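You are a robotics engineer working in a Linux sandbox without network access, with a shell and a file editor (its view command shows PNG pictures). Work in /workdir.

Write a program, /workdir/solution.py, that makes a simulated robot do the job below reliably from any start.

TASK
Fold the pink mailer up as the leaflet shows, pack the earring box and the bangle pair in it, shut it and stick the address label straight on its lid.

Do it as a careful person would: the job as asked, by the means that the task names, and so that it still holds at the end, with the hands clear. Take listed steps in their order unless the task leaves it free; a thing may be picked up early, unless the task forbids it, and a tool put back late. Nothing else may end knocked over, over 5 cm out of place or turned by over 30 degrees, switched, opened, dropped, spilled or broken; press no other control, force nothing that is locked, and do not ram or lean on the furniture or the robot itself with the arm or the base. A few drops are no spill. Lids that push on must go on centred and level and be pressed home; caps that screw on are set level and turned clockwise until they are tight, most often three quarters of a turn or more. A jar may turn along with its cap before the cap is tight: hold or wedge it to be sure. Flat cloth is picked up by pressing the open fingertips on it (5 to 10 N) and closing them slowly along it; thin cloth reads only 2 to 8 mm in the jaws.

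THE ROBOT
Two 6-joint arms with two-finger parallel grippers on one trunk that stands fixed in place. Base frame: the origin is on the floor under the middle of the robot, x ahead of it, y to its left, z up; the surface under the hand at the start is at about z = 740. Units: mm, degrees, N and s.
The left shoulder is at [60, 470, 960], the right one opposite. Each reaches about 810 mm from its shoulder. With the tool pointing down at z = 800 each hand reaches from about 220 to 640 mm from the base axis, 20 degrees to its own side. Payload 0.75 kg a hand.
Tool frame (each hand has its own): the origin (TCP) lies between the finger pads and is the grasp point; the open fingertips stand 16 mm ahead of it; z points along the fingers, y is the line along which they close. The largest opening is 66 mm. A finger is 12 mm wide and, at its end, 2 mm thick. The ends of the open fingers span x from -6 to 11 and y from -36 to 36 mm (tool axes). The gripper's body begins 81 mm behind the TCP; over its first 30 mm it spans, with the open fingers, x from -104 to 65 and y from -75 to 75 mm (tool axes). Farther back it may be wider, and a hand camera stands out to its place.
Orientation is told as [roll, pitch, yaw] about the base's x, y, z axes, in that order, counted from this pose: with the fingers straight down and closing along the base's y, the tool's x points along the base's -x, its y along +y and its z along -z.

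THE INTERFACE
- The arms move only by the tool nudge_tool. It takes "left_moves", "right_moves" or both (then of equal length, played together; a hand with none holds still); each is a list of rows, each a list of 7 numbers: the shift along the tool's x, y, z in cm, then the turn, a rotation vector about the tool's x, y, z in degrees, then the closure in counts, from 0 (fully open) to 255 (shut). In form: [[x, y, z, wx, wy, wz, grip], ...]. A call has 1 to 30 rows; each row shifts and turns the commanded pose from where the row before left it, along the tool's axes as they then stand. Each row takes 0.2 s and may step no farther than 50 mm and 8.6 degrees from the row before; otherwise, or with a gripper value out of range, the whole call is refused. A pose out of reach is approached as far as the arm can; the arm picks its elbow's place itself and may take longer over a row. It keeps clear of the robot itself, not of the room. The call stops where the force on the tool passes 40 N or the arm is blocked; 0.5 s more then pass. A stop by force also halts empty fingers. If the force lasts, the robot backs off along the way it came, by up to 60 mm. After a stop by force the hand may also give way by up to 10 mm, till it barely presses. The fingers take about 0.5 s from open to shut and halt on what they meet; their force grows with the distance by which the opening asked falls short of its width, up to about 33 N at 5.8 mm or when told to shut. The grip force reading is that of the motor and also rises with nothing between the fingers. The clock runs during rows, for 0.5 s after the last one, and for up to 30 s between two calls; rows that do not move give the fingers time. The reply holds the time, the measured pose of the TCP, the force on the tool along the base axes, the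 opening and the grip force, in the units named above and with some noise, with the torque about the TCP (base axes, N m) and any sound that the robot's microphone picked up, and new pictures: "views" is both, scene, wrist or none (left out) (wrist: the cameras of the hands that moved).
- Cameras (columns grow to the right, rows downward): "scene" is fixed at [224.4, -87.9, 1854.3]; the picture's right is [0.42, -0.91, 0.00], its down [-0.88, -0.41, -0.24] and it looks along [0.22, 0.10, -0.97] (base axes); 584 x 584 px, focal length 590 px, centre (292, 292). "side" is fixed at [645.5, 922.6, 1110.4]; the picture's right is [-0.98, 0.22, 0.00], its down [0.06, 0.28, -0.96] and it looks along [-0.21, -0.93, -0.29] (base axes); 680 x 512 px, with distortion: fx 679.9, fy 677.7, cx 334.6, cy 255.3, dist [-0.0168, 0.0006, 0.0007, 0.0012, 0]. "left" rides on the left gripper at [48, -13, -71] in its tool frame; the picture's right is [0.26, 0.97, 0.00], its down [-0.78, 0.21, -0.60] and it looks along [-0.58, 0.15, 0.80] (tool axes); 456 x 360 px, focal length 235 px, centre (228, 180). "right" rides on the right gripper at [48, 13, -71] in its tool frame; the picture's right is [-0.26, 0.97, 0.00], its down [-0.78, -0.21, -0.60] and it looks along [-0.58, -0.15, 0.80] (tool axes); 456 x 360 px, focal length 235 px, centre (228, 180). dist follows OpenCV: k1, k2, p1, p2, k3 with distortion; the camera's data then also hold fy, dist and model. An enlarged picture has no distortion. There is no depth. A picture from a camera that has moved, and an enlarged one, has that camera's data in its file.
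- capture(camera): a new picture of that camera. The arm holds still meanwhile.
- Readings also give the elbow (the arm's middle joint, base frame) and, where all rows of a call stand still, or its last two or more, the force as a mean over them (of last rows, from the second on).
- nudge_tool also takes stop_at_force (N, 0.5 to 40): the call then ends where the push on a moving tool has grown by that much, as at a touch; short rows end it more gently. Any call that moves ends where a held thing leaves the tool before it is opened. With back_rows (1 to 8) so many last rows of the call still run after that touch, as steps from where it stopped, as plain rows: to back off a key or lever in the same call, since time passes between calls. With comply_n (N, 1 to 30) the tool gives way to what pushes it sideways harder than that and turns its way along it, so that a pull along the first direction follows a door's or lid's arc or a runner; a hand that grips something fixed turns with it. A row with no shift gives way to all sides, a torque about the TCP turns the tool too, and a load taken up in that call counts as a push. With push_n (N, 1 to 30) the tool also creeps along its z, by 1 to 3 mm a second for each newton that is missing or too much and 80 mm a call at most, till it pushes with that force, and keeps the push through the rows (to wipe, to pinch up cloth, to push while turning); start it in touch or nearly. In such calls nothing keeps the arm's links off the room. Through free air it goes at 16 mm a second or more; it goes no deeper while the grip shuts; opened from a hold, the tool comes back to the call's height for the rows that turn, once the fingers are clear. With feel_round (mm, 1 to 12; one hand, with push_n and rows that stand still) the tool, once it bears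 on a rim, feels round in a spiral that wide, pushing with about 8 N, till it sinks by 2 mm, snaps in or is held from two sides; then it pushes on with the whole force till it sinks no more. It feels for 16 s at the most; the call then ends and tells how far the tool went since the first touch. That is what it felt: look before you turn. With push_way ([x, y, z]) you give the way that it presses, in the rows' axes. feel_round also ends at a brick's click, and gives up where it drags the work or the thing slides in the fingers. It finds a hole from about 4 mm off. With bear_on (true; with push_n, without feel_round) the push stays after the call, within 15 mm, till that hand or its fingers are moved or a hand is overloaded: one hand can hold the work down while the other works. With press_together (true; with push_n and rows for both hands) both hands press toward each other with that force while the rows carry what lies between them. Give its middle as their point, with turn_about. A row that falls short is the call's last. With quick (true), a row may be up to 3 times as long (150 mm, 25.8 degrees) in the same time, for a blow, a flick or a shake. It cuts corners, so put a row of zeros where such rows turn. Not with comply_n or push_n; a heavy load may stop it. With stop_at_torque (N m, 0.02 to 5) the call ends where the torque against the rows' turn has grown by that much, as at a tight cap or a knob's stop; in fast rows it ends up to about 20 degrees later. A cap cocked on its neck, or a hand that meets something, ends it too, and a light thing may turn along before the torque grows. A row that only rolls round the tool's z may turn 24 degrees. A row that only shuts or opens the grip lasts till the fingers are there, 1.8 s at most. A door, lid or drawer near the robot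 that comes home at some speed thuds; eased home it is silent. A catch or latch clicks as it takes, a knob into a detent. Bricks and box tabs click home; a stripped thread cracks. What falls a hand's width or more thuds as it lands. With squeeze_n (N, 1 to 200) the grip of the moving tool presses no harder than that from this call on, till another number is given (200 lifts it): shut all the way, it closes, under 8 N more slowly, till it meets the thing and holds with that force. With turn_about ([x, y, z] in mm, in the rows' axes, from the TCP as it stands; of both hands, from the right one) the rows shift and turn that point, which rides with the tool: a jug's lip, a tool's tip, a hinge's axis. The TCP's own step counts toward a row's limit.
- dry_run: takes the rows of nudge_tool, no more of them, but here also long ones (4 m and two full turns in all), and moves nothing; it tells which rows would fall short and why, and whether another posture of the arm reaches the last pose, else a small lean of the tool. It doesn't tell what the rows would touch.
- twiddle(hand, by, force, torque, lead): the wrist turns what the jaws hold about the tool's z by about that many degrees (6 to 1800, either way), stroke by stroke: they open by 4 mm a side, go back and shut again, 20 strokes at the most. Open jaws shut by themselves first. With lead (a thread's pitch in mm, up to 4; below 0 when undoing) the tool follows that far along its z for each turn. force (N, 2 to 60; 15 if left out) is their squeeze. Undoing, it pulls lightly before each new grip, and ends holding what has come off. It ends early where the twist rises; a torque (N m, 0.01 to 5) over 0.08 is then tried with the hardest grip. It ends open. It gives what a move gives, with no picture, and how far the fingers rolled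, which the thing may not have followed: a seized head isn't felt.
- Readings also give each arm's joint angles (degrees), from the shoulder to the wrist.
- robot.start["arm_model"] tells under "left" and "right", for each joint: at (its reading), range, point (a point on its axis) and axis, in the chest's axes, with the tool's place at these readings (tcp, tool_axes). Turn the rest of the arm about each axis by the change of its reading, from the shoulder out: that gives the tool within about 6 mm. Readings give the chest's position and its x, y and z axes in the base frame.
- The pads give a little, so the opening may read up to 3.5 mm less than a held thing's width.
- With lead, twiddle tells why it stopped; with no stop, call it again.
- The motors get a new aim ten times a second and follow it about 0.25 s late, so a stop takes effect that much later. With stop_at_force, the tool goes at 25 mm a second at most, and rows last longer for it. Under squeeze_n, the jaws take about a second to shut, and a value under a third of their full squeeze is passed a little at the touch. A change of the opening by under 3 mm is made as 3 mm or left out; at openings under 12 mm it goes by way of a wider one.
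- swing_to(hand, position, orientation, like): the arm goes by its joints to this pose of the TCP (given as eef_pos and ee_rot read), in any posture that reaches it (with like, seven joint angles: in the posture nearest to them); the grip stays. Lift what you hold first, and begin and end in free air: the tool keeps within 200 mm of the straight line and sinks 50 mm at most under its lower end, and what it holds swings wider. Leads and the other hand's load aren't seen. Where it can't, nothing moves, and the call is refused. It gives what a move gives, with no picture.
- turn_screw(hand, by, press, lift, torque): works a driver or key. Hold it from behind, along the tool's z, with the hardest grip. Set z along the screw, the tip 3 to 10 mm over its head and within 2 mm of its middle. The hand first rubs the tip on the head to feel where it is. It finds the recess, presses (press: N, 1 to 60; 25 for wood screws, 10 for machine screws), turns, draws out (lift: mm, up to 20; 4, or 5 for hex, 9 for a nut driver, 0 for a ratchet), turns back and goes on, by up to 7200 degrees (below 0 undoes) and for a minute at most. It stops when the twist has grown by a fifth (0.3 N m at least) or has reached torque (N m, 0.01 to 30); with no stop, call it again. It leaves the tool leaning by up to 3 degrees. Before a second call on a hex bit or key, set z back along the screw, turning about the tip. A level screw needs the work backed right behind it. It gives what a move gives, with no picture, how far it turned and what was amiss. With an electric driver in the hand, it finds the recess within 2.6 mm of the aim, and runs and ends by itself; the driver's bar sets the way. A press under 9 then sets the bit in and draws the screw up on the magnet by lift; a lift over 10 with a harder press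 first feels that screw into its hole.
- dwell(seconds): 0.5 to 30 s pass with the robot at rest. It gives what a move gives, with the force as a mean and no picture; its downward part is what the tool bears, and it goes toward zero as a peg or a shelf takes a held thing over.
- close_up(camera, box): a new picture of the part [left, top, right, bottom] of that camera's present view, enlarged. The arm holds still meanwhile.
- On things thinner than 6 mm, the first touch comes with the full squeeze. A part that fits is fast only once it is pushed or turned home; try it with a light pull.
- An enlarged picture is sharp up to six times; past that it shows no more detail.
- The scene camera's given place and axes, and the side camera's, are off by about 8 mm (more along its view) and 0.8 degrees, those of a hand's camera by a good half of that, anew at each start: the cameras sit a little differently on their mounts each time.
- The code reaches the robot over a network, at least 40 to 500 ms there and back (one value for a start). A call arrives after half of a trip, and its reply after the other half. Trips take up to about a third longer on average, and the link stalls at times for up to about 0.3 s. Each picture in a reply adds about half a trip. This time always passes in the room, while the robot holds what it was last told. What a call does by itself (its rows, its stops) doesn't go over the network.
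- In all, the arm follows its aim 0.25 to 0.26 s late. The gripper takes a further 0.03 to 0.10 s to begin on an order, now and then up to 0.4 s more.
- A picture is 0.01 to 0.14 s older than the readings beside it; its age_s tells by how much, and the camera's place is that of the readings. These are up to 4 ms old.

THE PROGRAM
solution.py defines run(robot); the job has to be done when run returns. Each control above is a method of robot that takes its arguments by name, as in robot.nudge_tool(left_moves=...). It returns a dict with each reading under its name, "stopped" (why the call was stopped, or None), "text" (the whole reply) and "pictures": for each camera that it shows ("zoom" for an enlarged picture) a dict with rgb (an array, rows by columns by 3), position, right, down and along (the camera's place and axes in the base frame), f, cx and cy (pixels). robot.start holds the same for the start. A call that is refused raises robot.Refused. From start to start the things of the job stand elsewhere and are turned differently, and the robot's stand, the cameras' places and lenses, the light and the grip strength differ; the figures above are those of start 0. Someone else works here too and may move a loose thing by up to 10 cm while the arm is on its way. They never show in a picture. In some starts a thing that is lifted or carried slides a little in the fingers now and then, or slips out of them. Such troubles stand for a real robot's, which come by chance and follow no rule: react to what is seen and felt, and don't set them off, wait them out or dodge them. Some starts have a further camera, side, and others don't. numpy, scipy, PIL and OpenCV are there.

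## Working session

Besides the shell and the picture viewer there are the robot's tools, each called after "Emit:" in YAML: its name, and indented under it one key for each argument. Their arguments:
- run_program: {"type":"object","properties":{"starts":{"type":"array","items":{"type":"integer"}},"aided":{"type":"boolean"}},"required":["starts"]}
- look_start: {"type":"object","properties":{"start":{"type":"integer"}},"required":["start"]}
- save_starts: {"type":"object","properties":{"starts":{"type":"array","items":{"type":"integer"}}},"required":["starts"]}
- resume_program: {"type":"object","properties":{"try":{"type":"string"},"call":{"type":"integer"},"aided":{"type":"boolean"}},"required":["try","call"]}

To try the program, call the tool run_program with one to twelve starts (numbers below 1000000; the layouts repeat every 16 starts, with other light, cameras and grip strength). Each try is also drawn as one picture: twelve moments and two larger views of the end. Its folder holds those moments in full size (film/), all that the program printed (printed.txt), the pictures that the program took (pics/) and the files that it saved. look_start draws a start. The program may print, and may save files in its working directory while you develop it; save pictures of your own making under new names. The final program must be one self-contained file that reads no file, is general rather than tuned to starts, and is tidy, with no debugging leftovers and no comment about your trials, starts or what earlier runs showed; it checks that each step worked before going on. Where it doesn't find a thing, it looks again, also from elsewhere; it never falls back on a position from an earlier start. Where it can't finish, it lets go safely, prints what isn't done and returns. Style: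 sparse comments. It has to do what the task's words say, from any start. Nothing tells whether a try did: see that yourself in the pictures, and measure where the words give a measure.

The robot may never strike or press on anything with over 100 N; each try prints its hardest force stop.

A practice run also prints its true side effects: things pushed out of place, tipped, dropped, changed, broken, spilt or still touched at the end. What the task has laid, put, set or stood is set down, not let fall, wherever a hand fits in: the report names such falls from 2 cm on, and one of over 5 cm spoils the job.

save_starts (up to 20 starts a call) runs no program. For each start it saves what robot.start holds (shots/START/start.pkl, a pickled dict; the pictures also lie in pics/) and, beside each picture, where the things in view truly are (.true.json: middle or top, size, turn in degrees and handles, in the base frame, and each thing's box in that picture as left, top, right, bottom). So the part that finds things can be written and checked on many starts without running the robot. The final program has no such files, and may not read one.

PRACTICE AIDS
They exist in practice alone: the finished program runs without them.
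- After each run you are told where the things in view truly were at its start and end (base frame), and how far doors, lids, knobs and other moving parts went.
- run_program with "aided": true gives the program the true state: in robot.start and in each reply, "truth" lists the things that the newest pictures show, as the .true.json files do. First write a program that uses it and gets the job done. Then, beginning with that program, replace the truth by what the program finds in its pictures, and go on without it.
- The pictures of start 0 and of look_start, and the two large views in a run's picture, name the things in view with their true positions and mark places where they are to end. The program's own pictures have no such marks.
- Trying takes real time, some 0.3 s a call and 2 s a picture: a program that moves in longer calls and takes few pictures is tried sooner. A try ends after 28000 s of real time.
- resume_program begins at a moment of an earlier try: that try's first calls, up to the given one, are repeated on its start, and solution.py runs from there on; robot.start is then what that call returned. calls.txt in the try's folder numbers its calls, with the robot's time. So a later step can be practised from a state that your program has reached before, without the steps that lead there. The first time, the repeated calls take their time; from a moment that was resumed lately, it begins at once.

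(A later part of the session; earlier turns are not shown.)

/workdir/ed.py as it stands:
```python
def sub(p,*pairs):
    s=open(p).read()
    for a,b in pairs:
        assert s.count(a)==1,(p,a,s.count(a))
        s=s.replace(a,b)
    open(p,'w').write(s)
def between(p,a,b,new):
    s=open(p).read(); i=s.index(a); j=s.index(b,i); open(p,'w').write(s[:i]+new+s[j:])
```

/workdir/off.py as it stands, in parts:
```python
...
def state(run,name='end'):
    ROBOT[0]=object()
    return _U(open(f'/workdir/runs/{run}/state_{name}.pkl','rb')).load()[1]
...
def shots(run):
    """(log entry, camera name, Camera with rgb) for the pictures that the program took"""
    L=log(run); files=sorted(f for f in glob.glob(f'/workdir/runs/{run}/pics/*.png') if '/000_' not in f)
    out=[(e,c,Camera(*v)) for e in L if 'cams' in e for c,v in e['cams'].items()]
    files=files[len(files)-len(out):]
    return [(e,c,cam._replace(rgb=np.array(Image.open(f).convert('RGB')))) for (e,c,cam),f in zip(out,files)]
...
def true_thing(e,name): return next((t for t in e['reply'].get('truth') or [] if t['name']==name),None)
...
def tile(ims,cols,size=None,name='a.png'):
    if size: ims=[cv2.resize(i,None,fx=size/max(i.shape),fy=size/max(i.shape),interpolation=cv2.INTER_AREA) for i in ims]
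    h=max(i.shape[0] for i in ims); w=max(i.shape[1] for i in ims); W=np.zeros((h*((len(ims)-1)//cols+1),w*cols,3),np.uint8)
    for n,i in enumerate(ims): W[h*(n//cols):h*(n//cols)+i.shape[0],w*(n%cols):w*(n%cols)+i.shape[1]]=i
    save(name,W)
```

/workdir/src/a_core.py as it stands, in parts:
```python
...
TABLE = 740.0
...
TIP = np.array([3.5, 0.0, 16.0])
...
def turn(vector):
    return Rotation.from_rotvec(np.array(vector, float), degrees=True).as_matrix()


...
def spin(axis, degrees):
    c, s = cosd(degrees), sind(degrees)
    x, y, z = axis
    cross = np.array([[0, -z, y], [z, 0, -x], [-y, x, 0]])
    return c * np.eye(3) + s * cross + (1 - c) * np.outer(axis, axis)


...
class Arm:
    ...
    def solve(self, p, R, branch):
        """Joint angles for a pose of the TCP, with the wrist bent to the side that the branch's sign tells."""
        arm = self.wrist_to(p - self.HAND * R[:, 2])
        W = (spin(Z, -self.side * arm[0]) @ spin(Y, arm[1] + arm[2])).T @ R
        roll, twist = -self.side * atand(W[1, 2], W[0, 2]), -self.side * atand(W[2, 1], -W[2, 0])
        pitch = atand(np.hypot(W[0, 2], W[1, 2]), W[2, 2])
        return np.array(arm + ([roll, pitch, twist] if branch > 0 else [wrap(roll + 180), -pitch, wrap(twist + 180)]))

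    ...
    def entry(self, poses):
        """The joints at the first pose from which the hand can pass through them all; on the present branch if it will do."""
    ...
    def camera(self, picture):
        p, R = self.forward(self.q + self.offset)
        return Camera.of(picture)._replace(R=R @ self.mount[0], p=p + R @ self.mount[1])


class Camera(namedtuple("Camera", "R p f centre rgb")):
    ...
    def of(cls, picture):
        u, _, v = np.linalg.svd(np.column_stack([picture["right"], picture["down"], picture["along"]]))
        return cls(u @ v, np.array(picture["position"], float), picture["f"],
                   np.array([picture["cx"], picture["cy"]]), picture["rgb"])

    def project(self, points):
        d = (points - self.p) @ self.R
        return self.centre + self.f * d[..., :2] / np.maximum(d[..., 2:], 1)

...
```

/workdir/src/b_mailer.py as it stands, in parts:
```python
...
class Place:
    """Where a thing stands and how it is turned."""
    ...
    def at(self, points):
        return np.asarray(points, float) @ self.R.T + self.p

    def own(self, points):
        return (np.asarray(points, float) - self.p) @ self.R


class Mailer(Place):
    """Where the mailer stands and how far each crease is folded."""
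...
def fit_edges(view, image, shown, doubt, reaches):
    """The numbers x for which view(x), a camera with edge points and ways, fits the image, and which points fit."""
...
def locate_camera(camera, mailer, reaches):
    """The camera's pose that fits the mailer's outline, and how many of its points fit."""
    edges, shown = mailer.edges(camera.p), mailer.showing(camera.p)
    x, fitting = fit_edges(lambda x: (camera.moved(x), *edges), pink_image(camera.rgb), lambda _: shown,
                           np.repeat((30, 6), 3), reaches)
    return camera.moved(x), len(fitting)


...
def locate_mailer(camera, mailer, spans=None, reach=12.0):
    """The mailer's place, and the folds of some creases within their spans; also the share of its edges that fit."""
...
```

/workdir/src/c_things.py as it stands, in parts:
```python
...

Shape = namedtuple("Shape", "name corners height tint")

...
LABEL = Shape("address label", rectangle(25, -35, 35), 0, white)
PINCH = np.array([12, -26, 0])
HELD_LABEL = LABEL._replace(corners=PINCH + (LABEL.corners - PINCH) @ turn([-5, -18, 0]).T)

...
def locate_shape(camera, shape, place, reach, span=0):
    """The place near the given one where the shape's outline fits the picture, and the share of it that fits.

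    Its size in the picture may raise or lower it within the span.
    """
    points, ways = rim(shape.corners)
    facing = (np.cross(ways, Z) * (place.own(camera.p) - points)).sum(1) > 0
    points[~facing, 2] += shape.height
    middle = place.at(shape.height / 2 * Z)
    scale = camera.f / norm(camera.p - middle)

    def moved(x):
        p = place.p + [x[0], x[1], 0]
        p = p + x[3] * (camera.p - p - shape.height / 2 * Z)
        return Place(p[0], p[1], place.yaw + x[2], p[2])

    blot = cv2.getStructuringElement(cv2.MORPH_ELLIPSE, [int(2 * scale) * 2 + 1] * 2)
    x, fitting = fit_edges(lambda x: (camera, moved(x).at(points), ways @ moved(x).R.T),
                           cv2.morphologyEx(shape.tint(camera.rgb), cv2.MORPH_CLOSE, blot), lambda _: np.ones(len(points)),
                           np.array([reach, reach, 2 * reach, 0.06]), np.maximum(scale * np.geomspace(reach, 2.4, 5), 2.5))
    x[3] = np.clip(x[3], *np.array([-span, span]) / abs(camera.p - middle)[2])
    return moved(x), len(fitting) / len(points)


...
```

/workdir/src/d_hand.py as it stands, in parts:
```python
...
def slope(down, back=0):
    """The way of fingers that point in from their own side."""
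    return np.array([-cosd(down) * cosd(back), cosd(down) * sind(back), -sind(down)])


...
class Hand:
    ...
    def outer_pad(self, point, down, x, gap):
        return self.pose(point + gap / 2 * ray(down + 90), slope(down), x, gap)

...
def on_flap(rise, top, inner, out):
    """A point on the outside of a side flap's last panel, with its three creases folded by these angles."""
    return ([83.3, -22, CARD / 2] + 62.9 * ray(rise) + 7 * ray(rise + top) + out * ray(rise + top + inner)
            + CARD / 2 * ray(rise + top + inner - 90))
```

View /workdir/a.png

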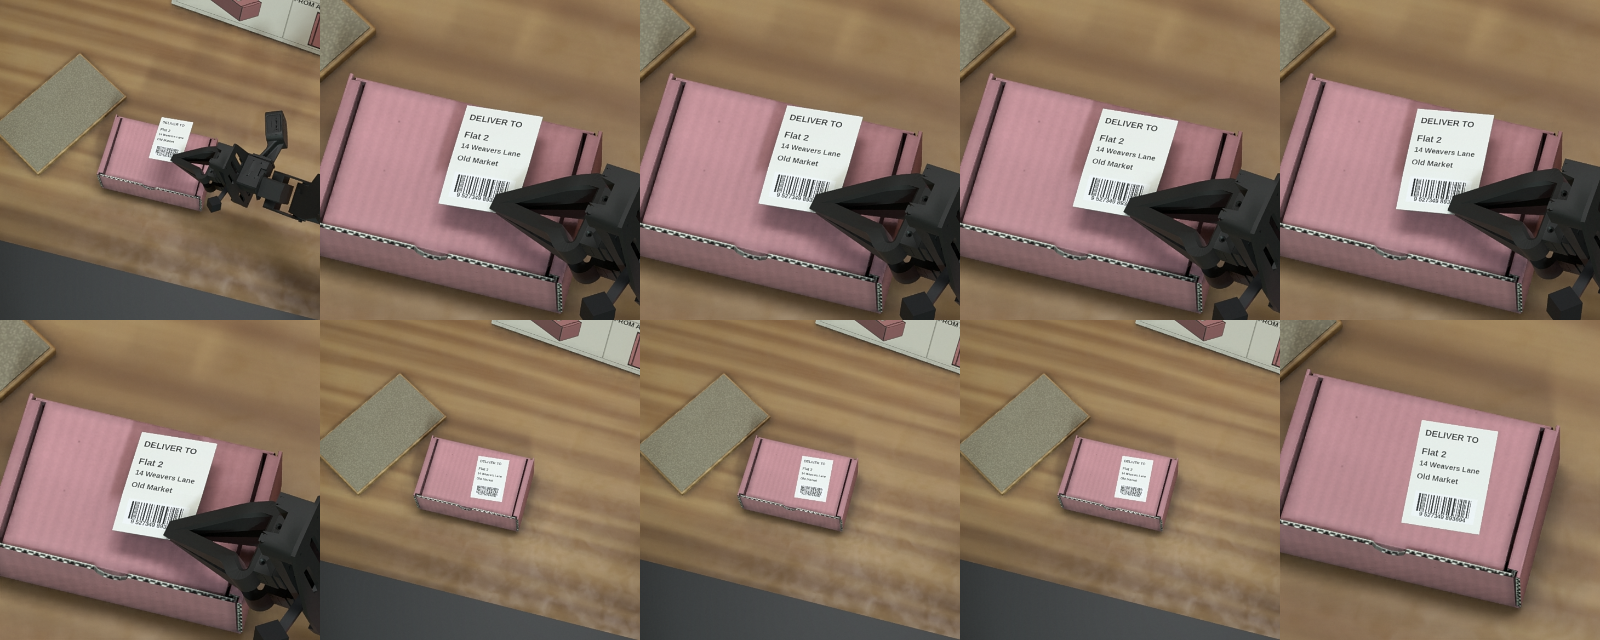

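```bash
cd /workdir && cat off.py | head -60 && cat > t33.py <<'E'
from off import *
job=state('066_start200','liftedr')
for hand,ys in ((job.right,(0,40,80,120,160)),(job.left,(-100,-60,-20,20,60))):
    arm=hand.arm
    for y in ys:
        job.mailer=Mailer(360,y,-90)
        def grip(rise,down,twist=0): return hand.outer_pad(on_flap(rise,0,0,-4.5),down,spin(slope(down),twist)@Y,30)
        ref=arm.entry([grip(10,75),grip(84,66),grip(6,102)])
        out=[]
        for rise,down in ((10,75),(84,66),(48,60),(48,54),(48,48),(40,40),(45,92),(6,102)):
            try:
                q=arm.solve(grip(rise,down).p-grip(rise,down).R@TIP,grip(rise,down).R,ref[4])
                out.append(f'{down}:{q[3]:.0f},{q[4]:.0f},{q[5]:.0f}')
            except Trouble as t: out.append('X')
        print(arm.name,y,' | '.join(out))
E
python3 t33.py; grep -n "def fold_side" -A 32 src/e_job.py
```

```text
import glob,json
exec(''.join(open(f).read() for f in sorted(glob.glob('/workdir/src/[a-y]_*.py')))+open('/workdir/dev.py').read())
from PIL import Image
def state(run,name='end'):
    ROBOT[0]=object()
    return _U(open(f'/workdir/runs/{run}/state_{name}.pkl','rb')).load()[1]
def log(run): return pickle.load(open(f'/workdir/runs/{run}/log.pkl','rb'))
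def shots(run):
    """(log entry, camera name, Camera with rgb) for the pictures that the program took"""
    L=log(run); files=sorted(f for f in glob.glob(f'/workdir/runs/{run}/pics/*.png') if '/000_' not in f)
    out=[(e,c,Camera(*v)) for e in L if 'cams' in e for c,v in e['cams'].items()]
    files=files[len(files)-len(out):]
    return [(e,c,cam._replace(rgb=np.array(Image.open(f).convert('RGB')))) for (e,c,cam),f in zip(out,files)]
def save(name,rgb): Image.fromarray(np.uint8(np.clip(np.nan_to_num(rgb),0,255))).save(name)
KEY={'front wall':'front','back wall':'back','lid':'lid','tuck flap':'tuck'}
for _n,_s in (('left',-1),('right',1)):
    for _a,_b in [('outer wall','outer'),('wall top','top'),('inner wall','inner'),('front ear','front ear'),('back ear','back ear'),('lid wing','wing')]: KEY[f'{_n} {_a}']=(_b,_s)
def true_folds(e): return {KEY[t['name'][12:]]:t['now'] for t in e['reply'].get('truth') or [] if t['name'][12:] in KEY and 'now' in t}
def true_thing(e,name): return next((t for t in e['reply'].get('truth') or [] if t['name']==name),None)
def nm(k): return {'front':'F','back':'B'}.get(k,k) if isinstance(k,str) else ('R' if k[1]>0 else 'L')+''.join(w[0] for w in k[0].split())
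def draw(cam,m,fit=(),k=1):
    im=cv2.resize(cam.rgb,None,fx=k,fy=k); sh=m.showing(cam.p); px=cam.project(m.edges(cam.p)[0])*k
    for i in np.flatnonzero(sh): cv2.circle(im,tuple(np.int32((px[i]-.5)*8)),10,(0,255,0) if i in fit else (0,0,255),-1,cv2.LINE_AA,3)
    return im
def tile(ims,cols,size=None,name='a.png'):
    if size: ims=[cv2.resize(i,None,fx=size/max(i.shape),fy=size/max(i.shape),interpolation=cv2.INTER_AREA) for i in ims]
    h=max(i.shape[0] for i in ims); w=max(i.shape[1] for i in ims); W=np.zeros((h*((len(ims)-1)//cols+1),w*cols,3),np.uint8)
    for n,i in enumerate(ims): W[h*(n//cols):h*(n//cols)+i.shape[0],w*(n%cols):w*(n%cols)+i.shape[1]]=i
    save(name,W)
right 0 75:21,31,-151 | 66:29,34,-154 | 60:50,29,180 | 54:67,29,162 | 48:82,33,145 | 40:97,40,126 | 92:-1,55,-126 | 102:-8,60,-121
right 40 75:18,34,-144 | 66:25,36,-147 | 60:46,29,-171 | 54:63,28,170 | 48:80,30,152 | 40:98,37,131 | 92:-1,60,-124 | 102:-7,65,-120
right 80 75:15,37,-138 | 66:22,39,-140 | 60:40,30,-162 | 54:58,28,179 | 48:76,28,160 | 40:98,34,136 | 92:-1,65,-121 | 102:-6,72,-118
right 120 75:13,42,-133 | 66:19,43,-135 | 60:35,32,-154 | 54:51,28,-170 | 48:71,27,170 | 40:96,31,143 | 92:-1,72,-119 | 102:-6,80,-117
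265:    def fold_side(self, hand, holder):
266-        def flap(outer, top, inner):
267-            return {("outer", hand.s): outer, ("top", hand.s): top, ("inner", hand.s): inner}
268-
269-        loosened = self.mailer.folds["outer", hand.s] > 0
270-        self.look(flap((20, 95), (45, 90), (0, 100)) if loosened else {})
271-        room = (-20, 242, 234) if hand is self.left else (20, 110, 318)
272-        self.hold(holder, self.mailer.y if loosened else self.lane(BENCH, *room))
273-        if not loosened:
274-            self.fold_ears(hand)
275-            self.mark("ears" + hand.arm.name[0])
276-            hand.lift_side()
277-            self.mailer = self.mailer.folded(flap(30, 50, 20))
278-        if self.mailer.y * hand.s > 95:
279-            hand.withdraw(0)
280-            holder.slide(80 * hand.s)
281-            self.look()
282-        self.mark("lifted" + hand.arm.name[0])
283-        self.mailer = self.mailer.folded(flap(55, 55, 50))
284-        if not hand.roll_side():
285-            raise Trouble("the side wall's tab does not click home")
286-        self.mailer = self.mailer.folded(flap(90, 80, 100) | dict.fromkeys(
287-            ["back", "front", ("back ear", hand.s), ("front ear", hand.s)], 89.5))
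288-        holder.let_go()
289-
290-    # ---- packing
291-
292-    def packed(self, shape):
293-        return self.mailer.folds["front"] > 45 and (abs(self.mailer.own(self.places[shape.name].p)[:2]) < [55, 32]).all()
294-
295-    def best_grip(self, shape):
296-        """The thing's place, turned to that of its like sides by which the left hand takes it most easily."""
297-        arm, place, grip = self.left.arm, self.places[shape.name], GRIPS[shape.name]Traceback (most recent call last):
  File "/workdir/t33.py", line 8, in <module>
    ref=arm.entry([grip(10,75),grip(84,66),grip(6,102)])
  File "<string>", line 170, in entry
  File "<string>", line 167, in track
  File "<string>", line 138, in solve
  File "<string>", line 130, in wrist_to
off.Trouble: out of the right arm's reach
```

```bash
cd /workdir && grep -n "def lay_label" -A 48 src/e_job.py && for s in 22 101 103 108 110 112 115 121 125 127 132 139; do echo "== $s"; grep -E "held|LABEL" runs/064_start$s/notes.txt | sed -E 's/ (L|R)(o|t|i|fe|be|w)=-?[0-9]+//g; s/ (B|F|lid|tuck)=[0-9]+//g; s/ size.*//' | cut -c1-150 | tail -n 9; done | head -60
```

```text
466:    def lay_label(self):
467-        """Hold the label straight over the lid, tack its far end down and slip the fingers off it."""
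468-        hand, arm = self.right, self.right.arm
469-        self.look()
470-        feeder = self.take_label()
471-        hand.move([shifted(arm.goal, 45 * Z), pinching(self.on_lid(150), 0)], 12)
472-        if self.close_look(LABEL, feeder, 10):
473-            hand.way_back = []
474-            raise Trouble("the label stays on its feeder")
475-        self.look()
476-        aim = goal = Place(*self.on_lid(0).at([-1, 3, 0])[:2], self.mailer.yaw + 1, TABLE + 98)
477-        for _ in range(4):
478-            hand.move(pinching(aim, 0), 8)
479-            self.rig.settle(arm)
480-            seen = self.close_look(HELD_LABEL, goal, 10) or self.close_look(HELD_LABEL, goal, 20)
481-            if not seen or norm(seen.p - goal.p) < 2.5 and abs(seen.yaw - goal.yaw) < 1:
482-                break
483-            aim = Place(*(aim.p + goal.p - seen.p)[:2], aim.yaw + goal.yaw - seen.yaw, aim.z)
484-        low = shifted(pinching(aim, 0), -14 * Z)
485-        above, *touch = self.dab(-4, 24, 0, 72)
486-        self.left.approach(shifted(above, 70 * Z))
487-        self.rig.move({arm: low, self.left.arm: shifted(above, 10 * Z)}, step=10)
488-        low = shifted(low, self.mailer.R @ [0, 2, -3])
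489-        self.rig.move({arm: low, self.left.arm: touch}, step=3, rest=3)
490-        hand.way_back = []
491-        self.peek("tacked", ("right",))
492-        loose = shifted(low._replace(gap=14), 6 * Z)
493-        hand.move(loose, 3, rest=2)
494-        hand.move(behind(loose, 25), 2)
495-        hand.withdraw(30)
496-        self.left.withdraw(60)
497-
498-    def press_label(self):
499-        for gap in (34, 0):
500-            self.look()
501-            dabs = [self.dab(0, y, gap) for y in (14, 0, -14, -28, 28)]
502-            self.left.approach(shifted(dabs[0][0], 50 * Z))
503-            for above, *touch in dabs:
504-                self.left.move([above, *touch, touch[-1], touch[-1], above], 5)
505-            self.left.withdraw(60)
506-        self.look()
507-        seen = self.close_look(LABEL, self.on_lid(64), 12)
508-        self.peek("end", (self.on_lid(64),))
509-        if not seen or abs(seen.yaw - self.mailer.yaw) > 5:
510-            raise Trouble("the label is not seen to lie straight on the lid")
== 22
393 look 360 74 -89.3 s=0.77 T: LABEL [345.0, -370.0, 815.0] [444.1 -19.8 75. ] yaw -74.0 tilt 0 z [815.0, 816.0]
399  T: LABEL [345.0, -370.0, 815.0] [444.1 -19.8 75. ] yaw -74.0 tilt 0 z [815.0, 816.0]
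409  T: LABEL [362.0, 47.0, 885.0] [27.3 2. 145. ] yaw -90.0 tilt 18 z [875.0, 894.0]
410 look 360 74 -89.7 s=0.75 T: LABEL [362.0, 47.0, 884.0] [27.3 1.8 144. ] yaw -90.0 tilt 18 z [875.0, 894.0]
413  T: LABEL [365.0, 47.0, 832.0] [27.3 4.8 92. ] yaw -89.0 tilt 18 z [822.0, 841.0]
425 look 359 76 -89.6 s=0.76 T: LABEL [364.0, 49.0, 804.0] [27.2 5.1 64. ] yaw -89.0 tilt 3 z [802.0, 806.0]
434 look 359 78 -89.5 s=0.78 T: LABEL [364.0, 48.0, 804.0] [30.1 4.8 64. ] yaw -89.0 tilt 3 z [802.0, 806.0]
443 look 359 75 -89.6 s=0.76 T: LABEL [365.0, 48.0, 804.0] [27.3 5.5 64. ] yaw -89.0 tilt 3 z [802.0, 806.0]
444  T: LABEL [365.0, 48.0, 804.0] [27.3 5.5 64. ] yaw -89.0 tilt 3 z [802.0, 806.0]
== 101
418  T: LABEL [336.0, -276.0, 815.0] [417.4 -37.6 75. ] yaw -105.0 tilt 0 z [815.0, 816.0]
427  T: LABEL [361.0, 109.0, 883.0] [33.1 -3.3 143. ] yaw -90.0 tilt 18 z [873.0, 893.0]
428 look 363 142 -88.5 s=0.75 T: LABEL [361.0, 110.0, 883.0] [32.1 -3.3 143. ] yaw -90.0 tilt 18 z [873.0, 893.0]
431  T: LABEL [366.0, 113.0, 833.0] [29.3 1.7 93. ] yaw -88.0 tilt 18 z [824.0, 843.0]
436  T: LABEL [368.0, 115.0, 832.0] [27.3 3.8 92. ] yaw -89.0 tilt 19 z [822.0, 841.0]
448 look 361 146 -88.6 s=0.78 T: LABEL [366.0, 119.0, 804.0] [27.1 4.3 64. ] yaw -89.0 tilt 3 z [802.0, 806.0]
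457 look 362 146 -88.6 s=0.78 T: LABEL [366.0, 119.0, 804.0] [26.7 3.8 64. ] yaw -89.0 tilt 3 z [802.0, 806.0]
466 look 362 145 -88.6 s=0.79 T: LABEL [366.0, 119.0, 804.0] [26.4 3.6 64. ] yaw -89.0 tilt 3 z [802.0, 806.0]
467  T: LABEL [366.0, 119.0, 804.0] [26.4 3.6 64. ] yaw -89.0 tilt 3 z [802.0, 806.0]
== 103
421  T: LABEL [379.0, -374.0, 815.0] [449.3 7.7 75. ] yaw -70.0 tilt 0 z [815.0, 816.0]
431  T: LABEL [365.0, 45.0, 881.0] [30.1 0.8 141. ] yaw -89.0 tilt 18 z [872.0, 890.0]
432 look 364 77 -89.0 s=0.74 T: LABEL [365.0, 46.0, 881.0] [31. 0.8 141. ] yaw -89.0 tilt 18 z [872.0, 890.0]
436  T: LABEL [366.0, 50.0, 834.0] [27. 1.9 94. ] yaw -88.0 tilt 18 z [825.0, 844.0]
440  T: LABEL [365.0, 53.0, 832.0] [24. 0.9 92. ] yaw -88.0 tilt 18 z [823.0, 842.0]
452 look 360 81 -88.6 s=0.78 T: LABEL [360.0, 56.0, 804.0] [25.2 -0.9 64. ] yaw -91.0 tilt 3 z [802.0, 806.0]
461 look 361 81 -88.7 s=0.78 T: LABEL [360.0, 56.0, 804.0] [24.7 -1.4 64. ] yaw -91.0 tilt 3 z [802.0, 806.0]
470 look 361 81 -88.8 s=0.78 T: LABEL [360.0, 57.0, 804.0] [24.3 -1. 64. ] yaw -91.0 tilt 3 z [802.0, 806.0]
471  T: LABEL [360.0, 57.0, 804.0] [24.3 -1. 64. ] yaw -91.0 tilt 3 z [802.0, 806.0]
== 108
402  T: LABEL [332.0, -434.0, 815.0] [456.2 -33.7 75. ] yaw -100.0 tilt 0 z [815.0, 816.0]
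413  T: LABEL [368.0, -6.0, 886.0] [28.3 4.3 146. ] yaw -90.0 tilt 18 z [877.0, 896.0]
414 look 364 22 -89.7 s=0.77 T: LABEL [368.0, -6.0, 887.0] [28.5 4.3 147. ] yaw -90.0 tilt 18 z [877.0, 896.0]
417  T: LABEL [372.0, -3.0, 834.0] [25.5 8.3 94. ] yaw -88.0 tilt 18 z [824.0, 843.0]
421  T: LABEL [369.0, 0.0, 836.0] [22.5 5.3 96. ] yaw -89.0 tilt 18 z [826.0, 845.0]
433 look 361 31 -89.4 s=0.81 T: LABEL [362.0, 6.0, 804.0] [25. 0.3 64. ] yaw -89.0 tilt 3 z [802.0, 806.0]
442 look 361 32 -89.5 s=0.80 T: LABEL [362.0, 7.0, 804.0] [24.8 0.9 64. ] yaw -89.0 tilt 3 z [802.0, 806.0]
451 look 360 32 -89.5 s=0.81 T: LABEL [361.0, 8.0, 804.0] [24.3 0.4 64. ] yaw -89.0 tilt 3 z [802.0, 806.0]
452  T: LABEL [361.0, 8.0, 804.0] [24.3 0.4 64. ] yaw -89.0 tilt 3 z [802.0, 806.0]
== 110
402 look 359 153 -90.1 s=0.81 T: LABEL [398.0, -256.0, 815.0] [408.8 39.4 75. ] yaw -89.0 tilt 0 z [815.0, 816.0]
410  T: LABEL [398.0, -256.0, 815.0] [408.8 39.4 75. ] yaw -89.0 tilt 0 z [815.0, 816.0]
419  T: LABEL [357.0, 130.0, 879.0] [22.9 -2. 139. ] yaw -89.0 tilt 18 z [870.0, 889.0]
420 look 359 153 -90.1 s=0.79 T: LABEL [357.0, 130.0, 879.0] [23. -1.9 139. ] yaw -89.0 tilt 18 z [869.0, 888.0]
424  T: LABEL [363.0, 133.0, 831.0] [20. 4.1 91. ] yaw -89.0 tilt 19 z [821.0, 841.0]
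436 look 358 154 -89.8 s=0.81 T: LABEL [362.0, 133.0, 804.0] [20.9 4.3 64. ] yaw -89.0 tilt 3 z [802.0, 806.0]
445 look 358 154 -89.9 s=0.81 T: LABEL [363.0, 133.0, 804.0] [20.6 4.9 64. ] yaw -89.0 tilt 3 z [802.0, 806.0]
454 look 358 154 -89.9 s=0.81 T: LABEL [362.0, 133.0, 804.0] [20.7 4.1 64. ] yaw -89.0 tilt 3 z [802.0, 806.0]
455  T: LABEL [362.0, 133.0, 804.0] [20.7 4.1 64. ] yaw -89.0 tilt 3 z [802.0, 806.0]
== 112
474  T: LABEL [378.0, -346.0, 815.0] [450.7 19. 75. ] yaw -68.0 tilt 0 z [815.0, 816.0]
484  T: LABEL [363.0, 83.0, 883.0] [21.9 -1. 143. ] yaw -89.0 tilt 13 z [875.0, 891.0]
485 look 364 105 -90.7 s=0.71 T: LABEL [363.0, 83.0, 883.0] [22.1 -1. 143. ] yaw -89.0 tilt 13 z [875.0, 891.0]
488  T: LABEL [370.0, 85.0, 834.0] [20. 6. 94.] yaw -88.0 tilt 12 z [826.0, 841.0]
490  T: LABEL [368.0, 86.0, 834.0] [19. 4. 94.] yaw -89.0 tilt 12 z [827.0, 842.0]
502 look 361 109 -90.4 s=0.77 T: LABEL [362.0, 89.0, 804.0] [20.2 1. 64. ] yaw -88.0 tilt 3 z [802.0, 806.0]
511 look 361 109 -90.4 s=0.77 T: LABEL [362.0, 89.0, 804.0] [20.1 1. 64. ] yaw -88.0 tilt 3 z [802.0, 806.0]
520 look 361 109 -90.5 s=0.76 T: LABEL [362.0, 89.0, 804.0] [19.6 0.7 64. ] yaw -88.0 tilt 3 z [802.0, 806.0]
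521  T: LABEL [362.0, 89.0, 804.0] [19.6 0.7 64. ] yaw -88.0 tilt 3 z [802.0, 806.0]
```

```bash
cd /workdir && cat > t34.py <<'E'
from off import *
run='065_start207'
def cam_of(f):
    j=json.load(open(f[:-4]+'.json')); j['rgb']=np.array(Image.open(f).convert('RGB')); return Camera.of(j)
fs=sorted(glob.glob(f'runs/{run}/pics/*_zoom.png'))
c0=locate_camera(cam_of(fs[0]),Mailer(382,-136,-109),(40,30,20,12,8,5,3,2))[0]
def cam(f): return cam_of(f)._replace(R=c0.R,p=c0.p)
shut=state('064_start101').mailer
m,share=locate_mailer(cam(fs[-2]),Mailer(372,18,-90,shut.folds)); print(m.x,m.y,m.yaw,share,c0.p)
goal=Place(*m.at([21,3,0])[:2],m.yaw+1,TABLE+98)
ims=[]
for f in fs[-10:-4]:
    c=cam(f); im=c.rgb.copy()
    for reach,col in ((10,(255,0,0)),(20,(0,0,255))):
        p,s=locate_shape(c,HELD_LABEL,goal,reach); print(f[-12:],reach,m.own(p.p),round(p.yaw-m.yaw,1),round(s,2))
        cv2.polylines(im,[np.int32(c.project(p.at(HELD_LABEL.corners)))],True,col,1)
    cv2.polylines(im,[np.int32(c.project(goal.at(HELD_LABEL.corners)))],True,(0,255,0),1)
    ims.append(im)
p,s=locate_shape(cam(fs[-1]),LABEL,Place(*m.at([22,0,0])[:2],m.yaw,804),12); print(m.own(p.p),p.yaw-m.yaw,s)
tile(ims,3,480)
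E
python3 t34.py
```

```text
373.69453159486517 17.037676212769625 -90.06169671077784 0.8291815810995858 [ -92.6 -192.3 2082.5]
490_zoom.png 10 [21.3 10.9 98. ] 0.2 0.49
490_zoom.png 20 [21.4 22.9 98. ] -4.1 0.53
495_zoom.png 10 [28.2  8.3 98. ] -3.0 0.53
495_zoom.png 20 [28.5  9.1 98. ] 1.1 0.58
496_zoom.png 10 [28.1  8.3 98. ] -3.1 0.54
496_zoom.png 20 [28.5  9.  98. ] 1.1 0.58
500_zoom.png 10 [25.7  5.2 98. ] -3.6 0.54
500_zoom.png 20 [25.7  5.2 98. ] -3.6 0.54
504_zoom.png 10 [25.4  6.7 98. ] 5.0 0.62
504_zoom.png 20 [25.4  6.7 98. ] 5.0 0.62
506_zoom.png 10 [25.9  3.  98. ] -3.1 0.55
506_zoom.png 20 [25.9  3.  98. ] -3.1 0.55
[25.4  2.3 64. ] 4.717549316537259 1.0
```

View /workdir/a.png

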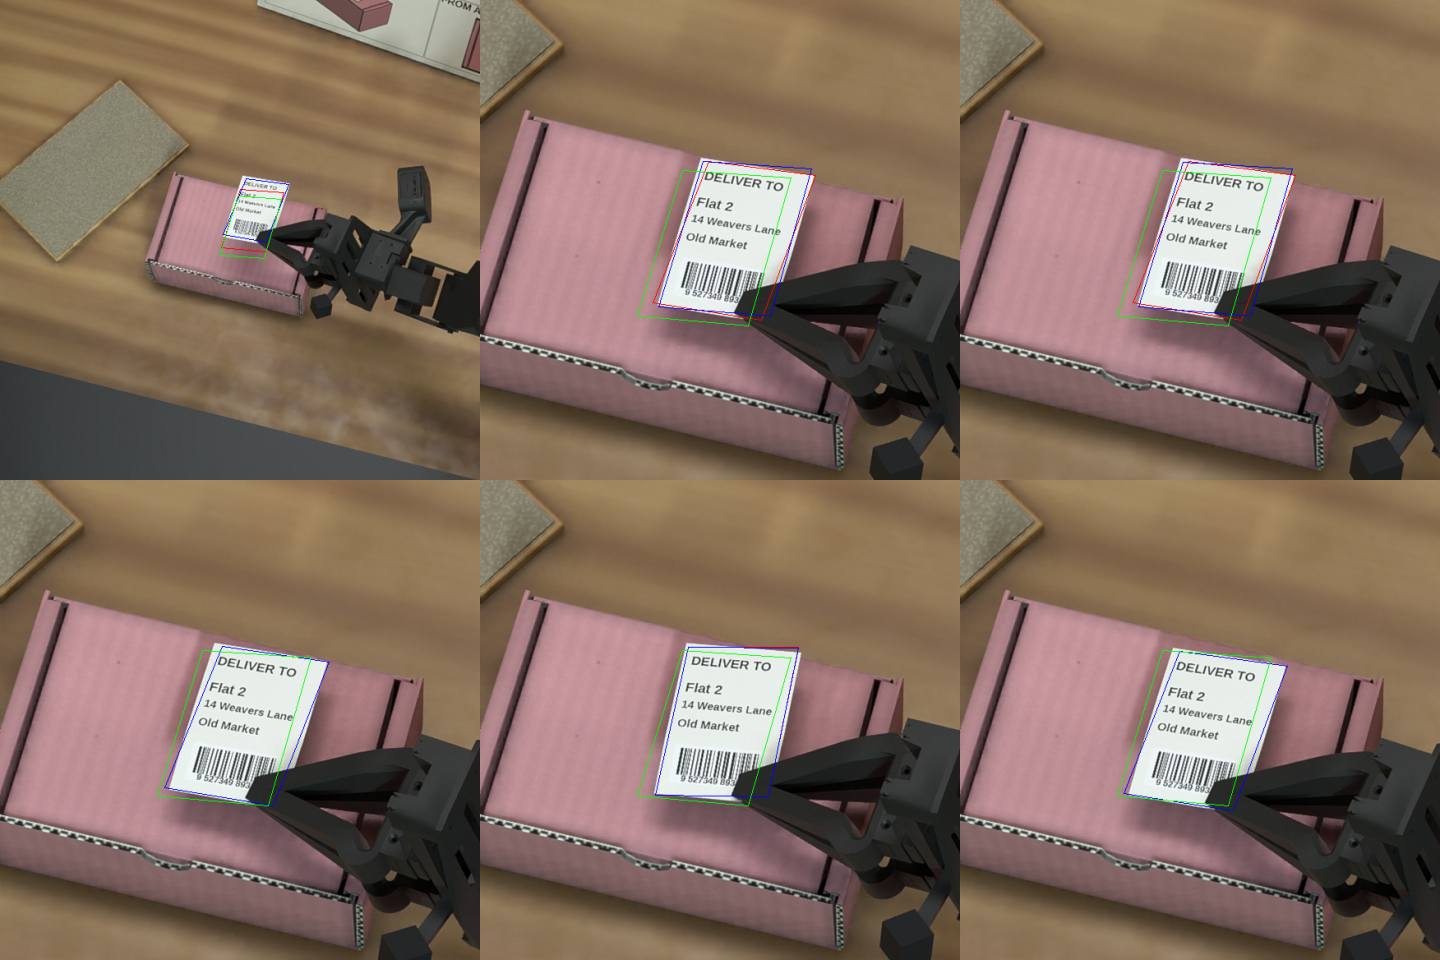

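```bash
cd /workdir && python3 - <<'E'
from ed import *
sub('src/c_things.py',
('Shape = namedtuple("Shape", "name corners height tint")','Shape = namedtuple("Shape", "name corners height tint tilts", defaults=[(0.01, 0.01)])'),
('HELD_LABEL = LABEL._replace(corners=PINCH + (LABEL.corners - PINCH) @ turn([-5, -18, 0]).T)',
 'HELD_LABEL = LABEL._replace(corners=PINCH + (LABEL.corners - PINCH) @ turn([-4, -15, 0]).T, tilts=(2, 8))'),
)
between('src/c_things.py','    blot = cv2.getStructuringElement','    x[3] = np.clip',
'''    def view(x):
        at, tilt = moved(x), turn([x[4], x[5], 0])
        return camera, at.at(points @ tilt.T), ways @ (at.R @ tilt).T

    blot = cv2.getStructuringElement(cv2.MORPH_ELLIPSE, [int(2 * scale) * 2 + 1] * 2)
    image = cv2.morphologyEx(shape.tint(camera.rgb), cv2.MORPH_CLOSE, blot)
    x, fitting = fit_edges(view, image, lambda _: np.ones(len(points)), np.r_[reach, reach, 2 * reach, 0.06, shape.tilts],
                           np.maximum(scale * np.geomspace(reach, 2.4, 5), 2.5))
''')
E
grep -n "def locate_shape" -A 32 src/c_things.py; python3 t34.py
cat > t35.py <<'E'
from off import *
for run in sorted(glob.glob('runs/06[34]_*')):
    run=run[5:]; m=state(run).mailer; out=[]
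    for e,c,cam in shots(run):
        t=true_thing(e,'address label')
        if c=='zoom' and t and 825<t['centre'][2]<845:
            goal=Place(*m.at([21,3,0])[:2],m.yaw+1,TABLE+98)
            p,s=locate_shape(cam,HELD_LABEL,goal,10)
            d=m.own(p.p)-m.own(t['centre'])
            out.append(f"{d[0]:.0f},{d[1]:.0f} {p.yaw-t['yaw']:.1f} s{s:.2f} t{t['tilt']}")
    print(run,cam.p.round(),' | '.join(out))
E
python3 t35.py
```

```text
43:def locate_shape(camera, shape, place, reach, span=0):
44-    """The place near the given one where the shape's outline fits the picture, and the share of it that fits.
45-
46-    Its size in the picture may raise or lower it within the span.
47-    """
48-    points, ways = rim(shape.corners)
49-    facing = (np.cross(ways, Z) * (place.own(camera.p) - points)).sum(1) > 0
50-    points[~facing, 2] += shape.height
51-    middle = place.at(shape.height / 2 * Z)
52-    scale = camera.f / norm(camera.p - middle)
53-
54-    def moved(x):
55-        p = place.p + [x[0], x[1], 0]
56-        p = p + x[3] * (camera.p - p - shape.height / 2 * Z)
57-        return Place(p[0], p[1], place.yaw + x[2], p[2])
58-
59-    def view(x):
60-        at, tilt = moved(x), turn([x[4], x[5], 0])
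61-        return camera, at.at(points @ tilt.T), ways @ (at.R @ tilt).T
62-
63-    blot = cv2.getStructuringElement(cv2.MORPH_ELLIPSE, [int(2 * scale) * 2 + 1] * 2)
64-    image = cv2.morphologyEx(shape.tint(camera.rgb), cv2.MORPH_CLOSE, blot)
65-    x, fitting = fit_edges(view, image, lambda _: np.ones(len(points)), np.r_[reach, reach, 2 * reach, 0.06, shape.tilts],
66-                           np.maximum(scale * np.geomspace(reach, 2.4, 5), 2.5))
67-    x[3] = np.clip(x[3], *np.array([-span, span]) / abs(camera.p - middle)[2])
68-    return moved(x), len(fitting) / len(points)
69-
70-
71-def on_feeder(x, y):
72-    """The colours of the label on its feeder, seen from above."""
73-    colours = np.where(((abs(x) < 56) & (y > -4))[..., None], (65, 68, 72), (170, 125, 75))
74-    return np.where(((abs(x) < 25) & (abs(y) < 35))[..., None], 210, colours)
75-
373.69453159486517 17.037676212769625 -90.06169671077784 0.8291815810995858 [ -92.6 -192.3 2082.5]
490_zoom.png 10 [22.5 12.1 98. ] -0.4 0.58
490_zoom.png 20 [22.8 22.  98. ] -0.7 0.87
495_zoom.png 10 [29.6  7.6 98. ] 0.3 0.87
495_zoom.png 20 [29.6  7.6 98. ] 0.3 0.87
496_zoom.png 10 [29.7  7.6 98. ] 0.3 0.87
496_zoom.png 20 [29.7  7.6 98. ] 0.3 0.87
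500_zoom.png 10 [27.1  4.6 98. ] -0.4 0.87
500_zoom.png 20 [27.1  4.6 98. ] -0.4 0.87
504_zoom.png 10 [26.6  5.5 98. ] 4.3 0.87
504_zoom.png 20 [26.6  5.5 98. ] 4.3 0.87
506_zoom.png 10 [27.2  2.4 98. ] -0.0 0.87
506_zoom.png 20 [27.2  2.4 98. ] -0.0 0.87
[25.4  2.3 64. ] 4.717102831044045 1.0
063_start11 [ 140.  271. 1781.] 2,2 -0.3 s0.88 t15 | 3,3 -1.0 s0.88 t14
063_start15 [  30. -402. 2054.] 2,-8 -1.2 s0.90 t18 | 1,-7 -0.7 s0.90 t18
063_start2 [ 102.   88. 1811.] 2,10 -0.6 s0.92 t18 | 3,10 -0.4 s0.92 t18
063_start22 [ 107.   28. 1784.] 
063_start24 [ 243.  -10. 1781.] -1,-0 -1.0 s0.90 t18
063_start26 [  -1.  -91. 1720.] 1,-1 -0.2 s0.91 t18
063_start33 [  52.  234. 1765.] -1,0 0.5 s0.91 t18
063_start4 [ 544.  140. 1769.] -13,3 2.8 s0.35 t19 | 4,3 -0.7 s0.88 t19
064_start101 [ 105.  125. 1822.] -6,-2 0.9 s0.92 t18 | -6,-2 1.0 s0.92 t19
064_start103 [ -43.   63. 2118.] -3,2 -0.2 s0.90 t18 | -3,2 -0.0 s0.90 t18
064_start108 [ -16. -206. 2091.] -5,-4 -1.2 s0.69 t18 | -2,-2 -0.6 s0.88 t18
064_start110 [ 168.  -15. 1767.] 2,-1 -0.2 s0.91 t19
064_start112 [ -26.  142. 2135.] 3,-1 -1.7 s0.88 t12 | 2,-1 -0.8 s0.88 t12
064_start115 [ 115.  166. 1710.] 1,-5 0.1 s0.90 t11 | 0,-5 -0.6 s0.90 t11
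064_start121 [ -82.  121. 2112.] 3,-4 -0.9 s0.96 t18 | 3,-4 -1.0 s0.96 t18
064_start125 [  79.   30. 1816.] -3,-1 -0.7 s0.88 t14 | -3,-1 -1.0 s0.88 t14
064_start127 [ 105. -147. 1771.] 3,-7 -0.8 s0.91 t18
064_start132 [  -7.  -80. 2119.] 4,2 -0.6 s0.88 t15
064_start139 [ -38.  118. 2100.] 2,2 -0.9 s0.90 t17
064_start22 [ 105.   27. 1784.] -6,-3 0.6 s0.90 t18
```

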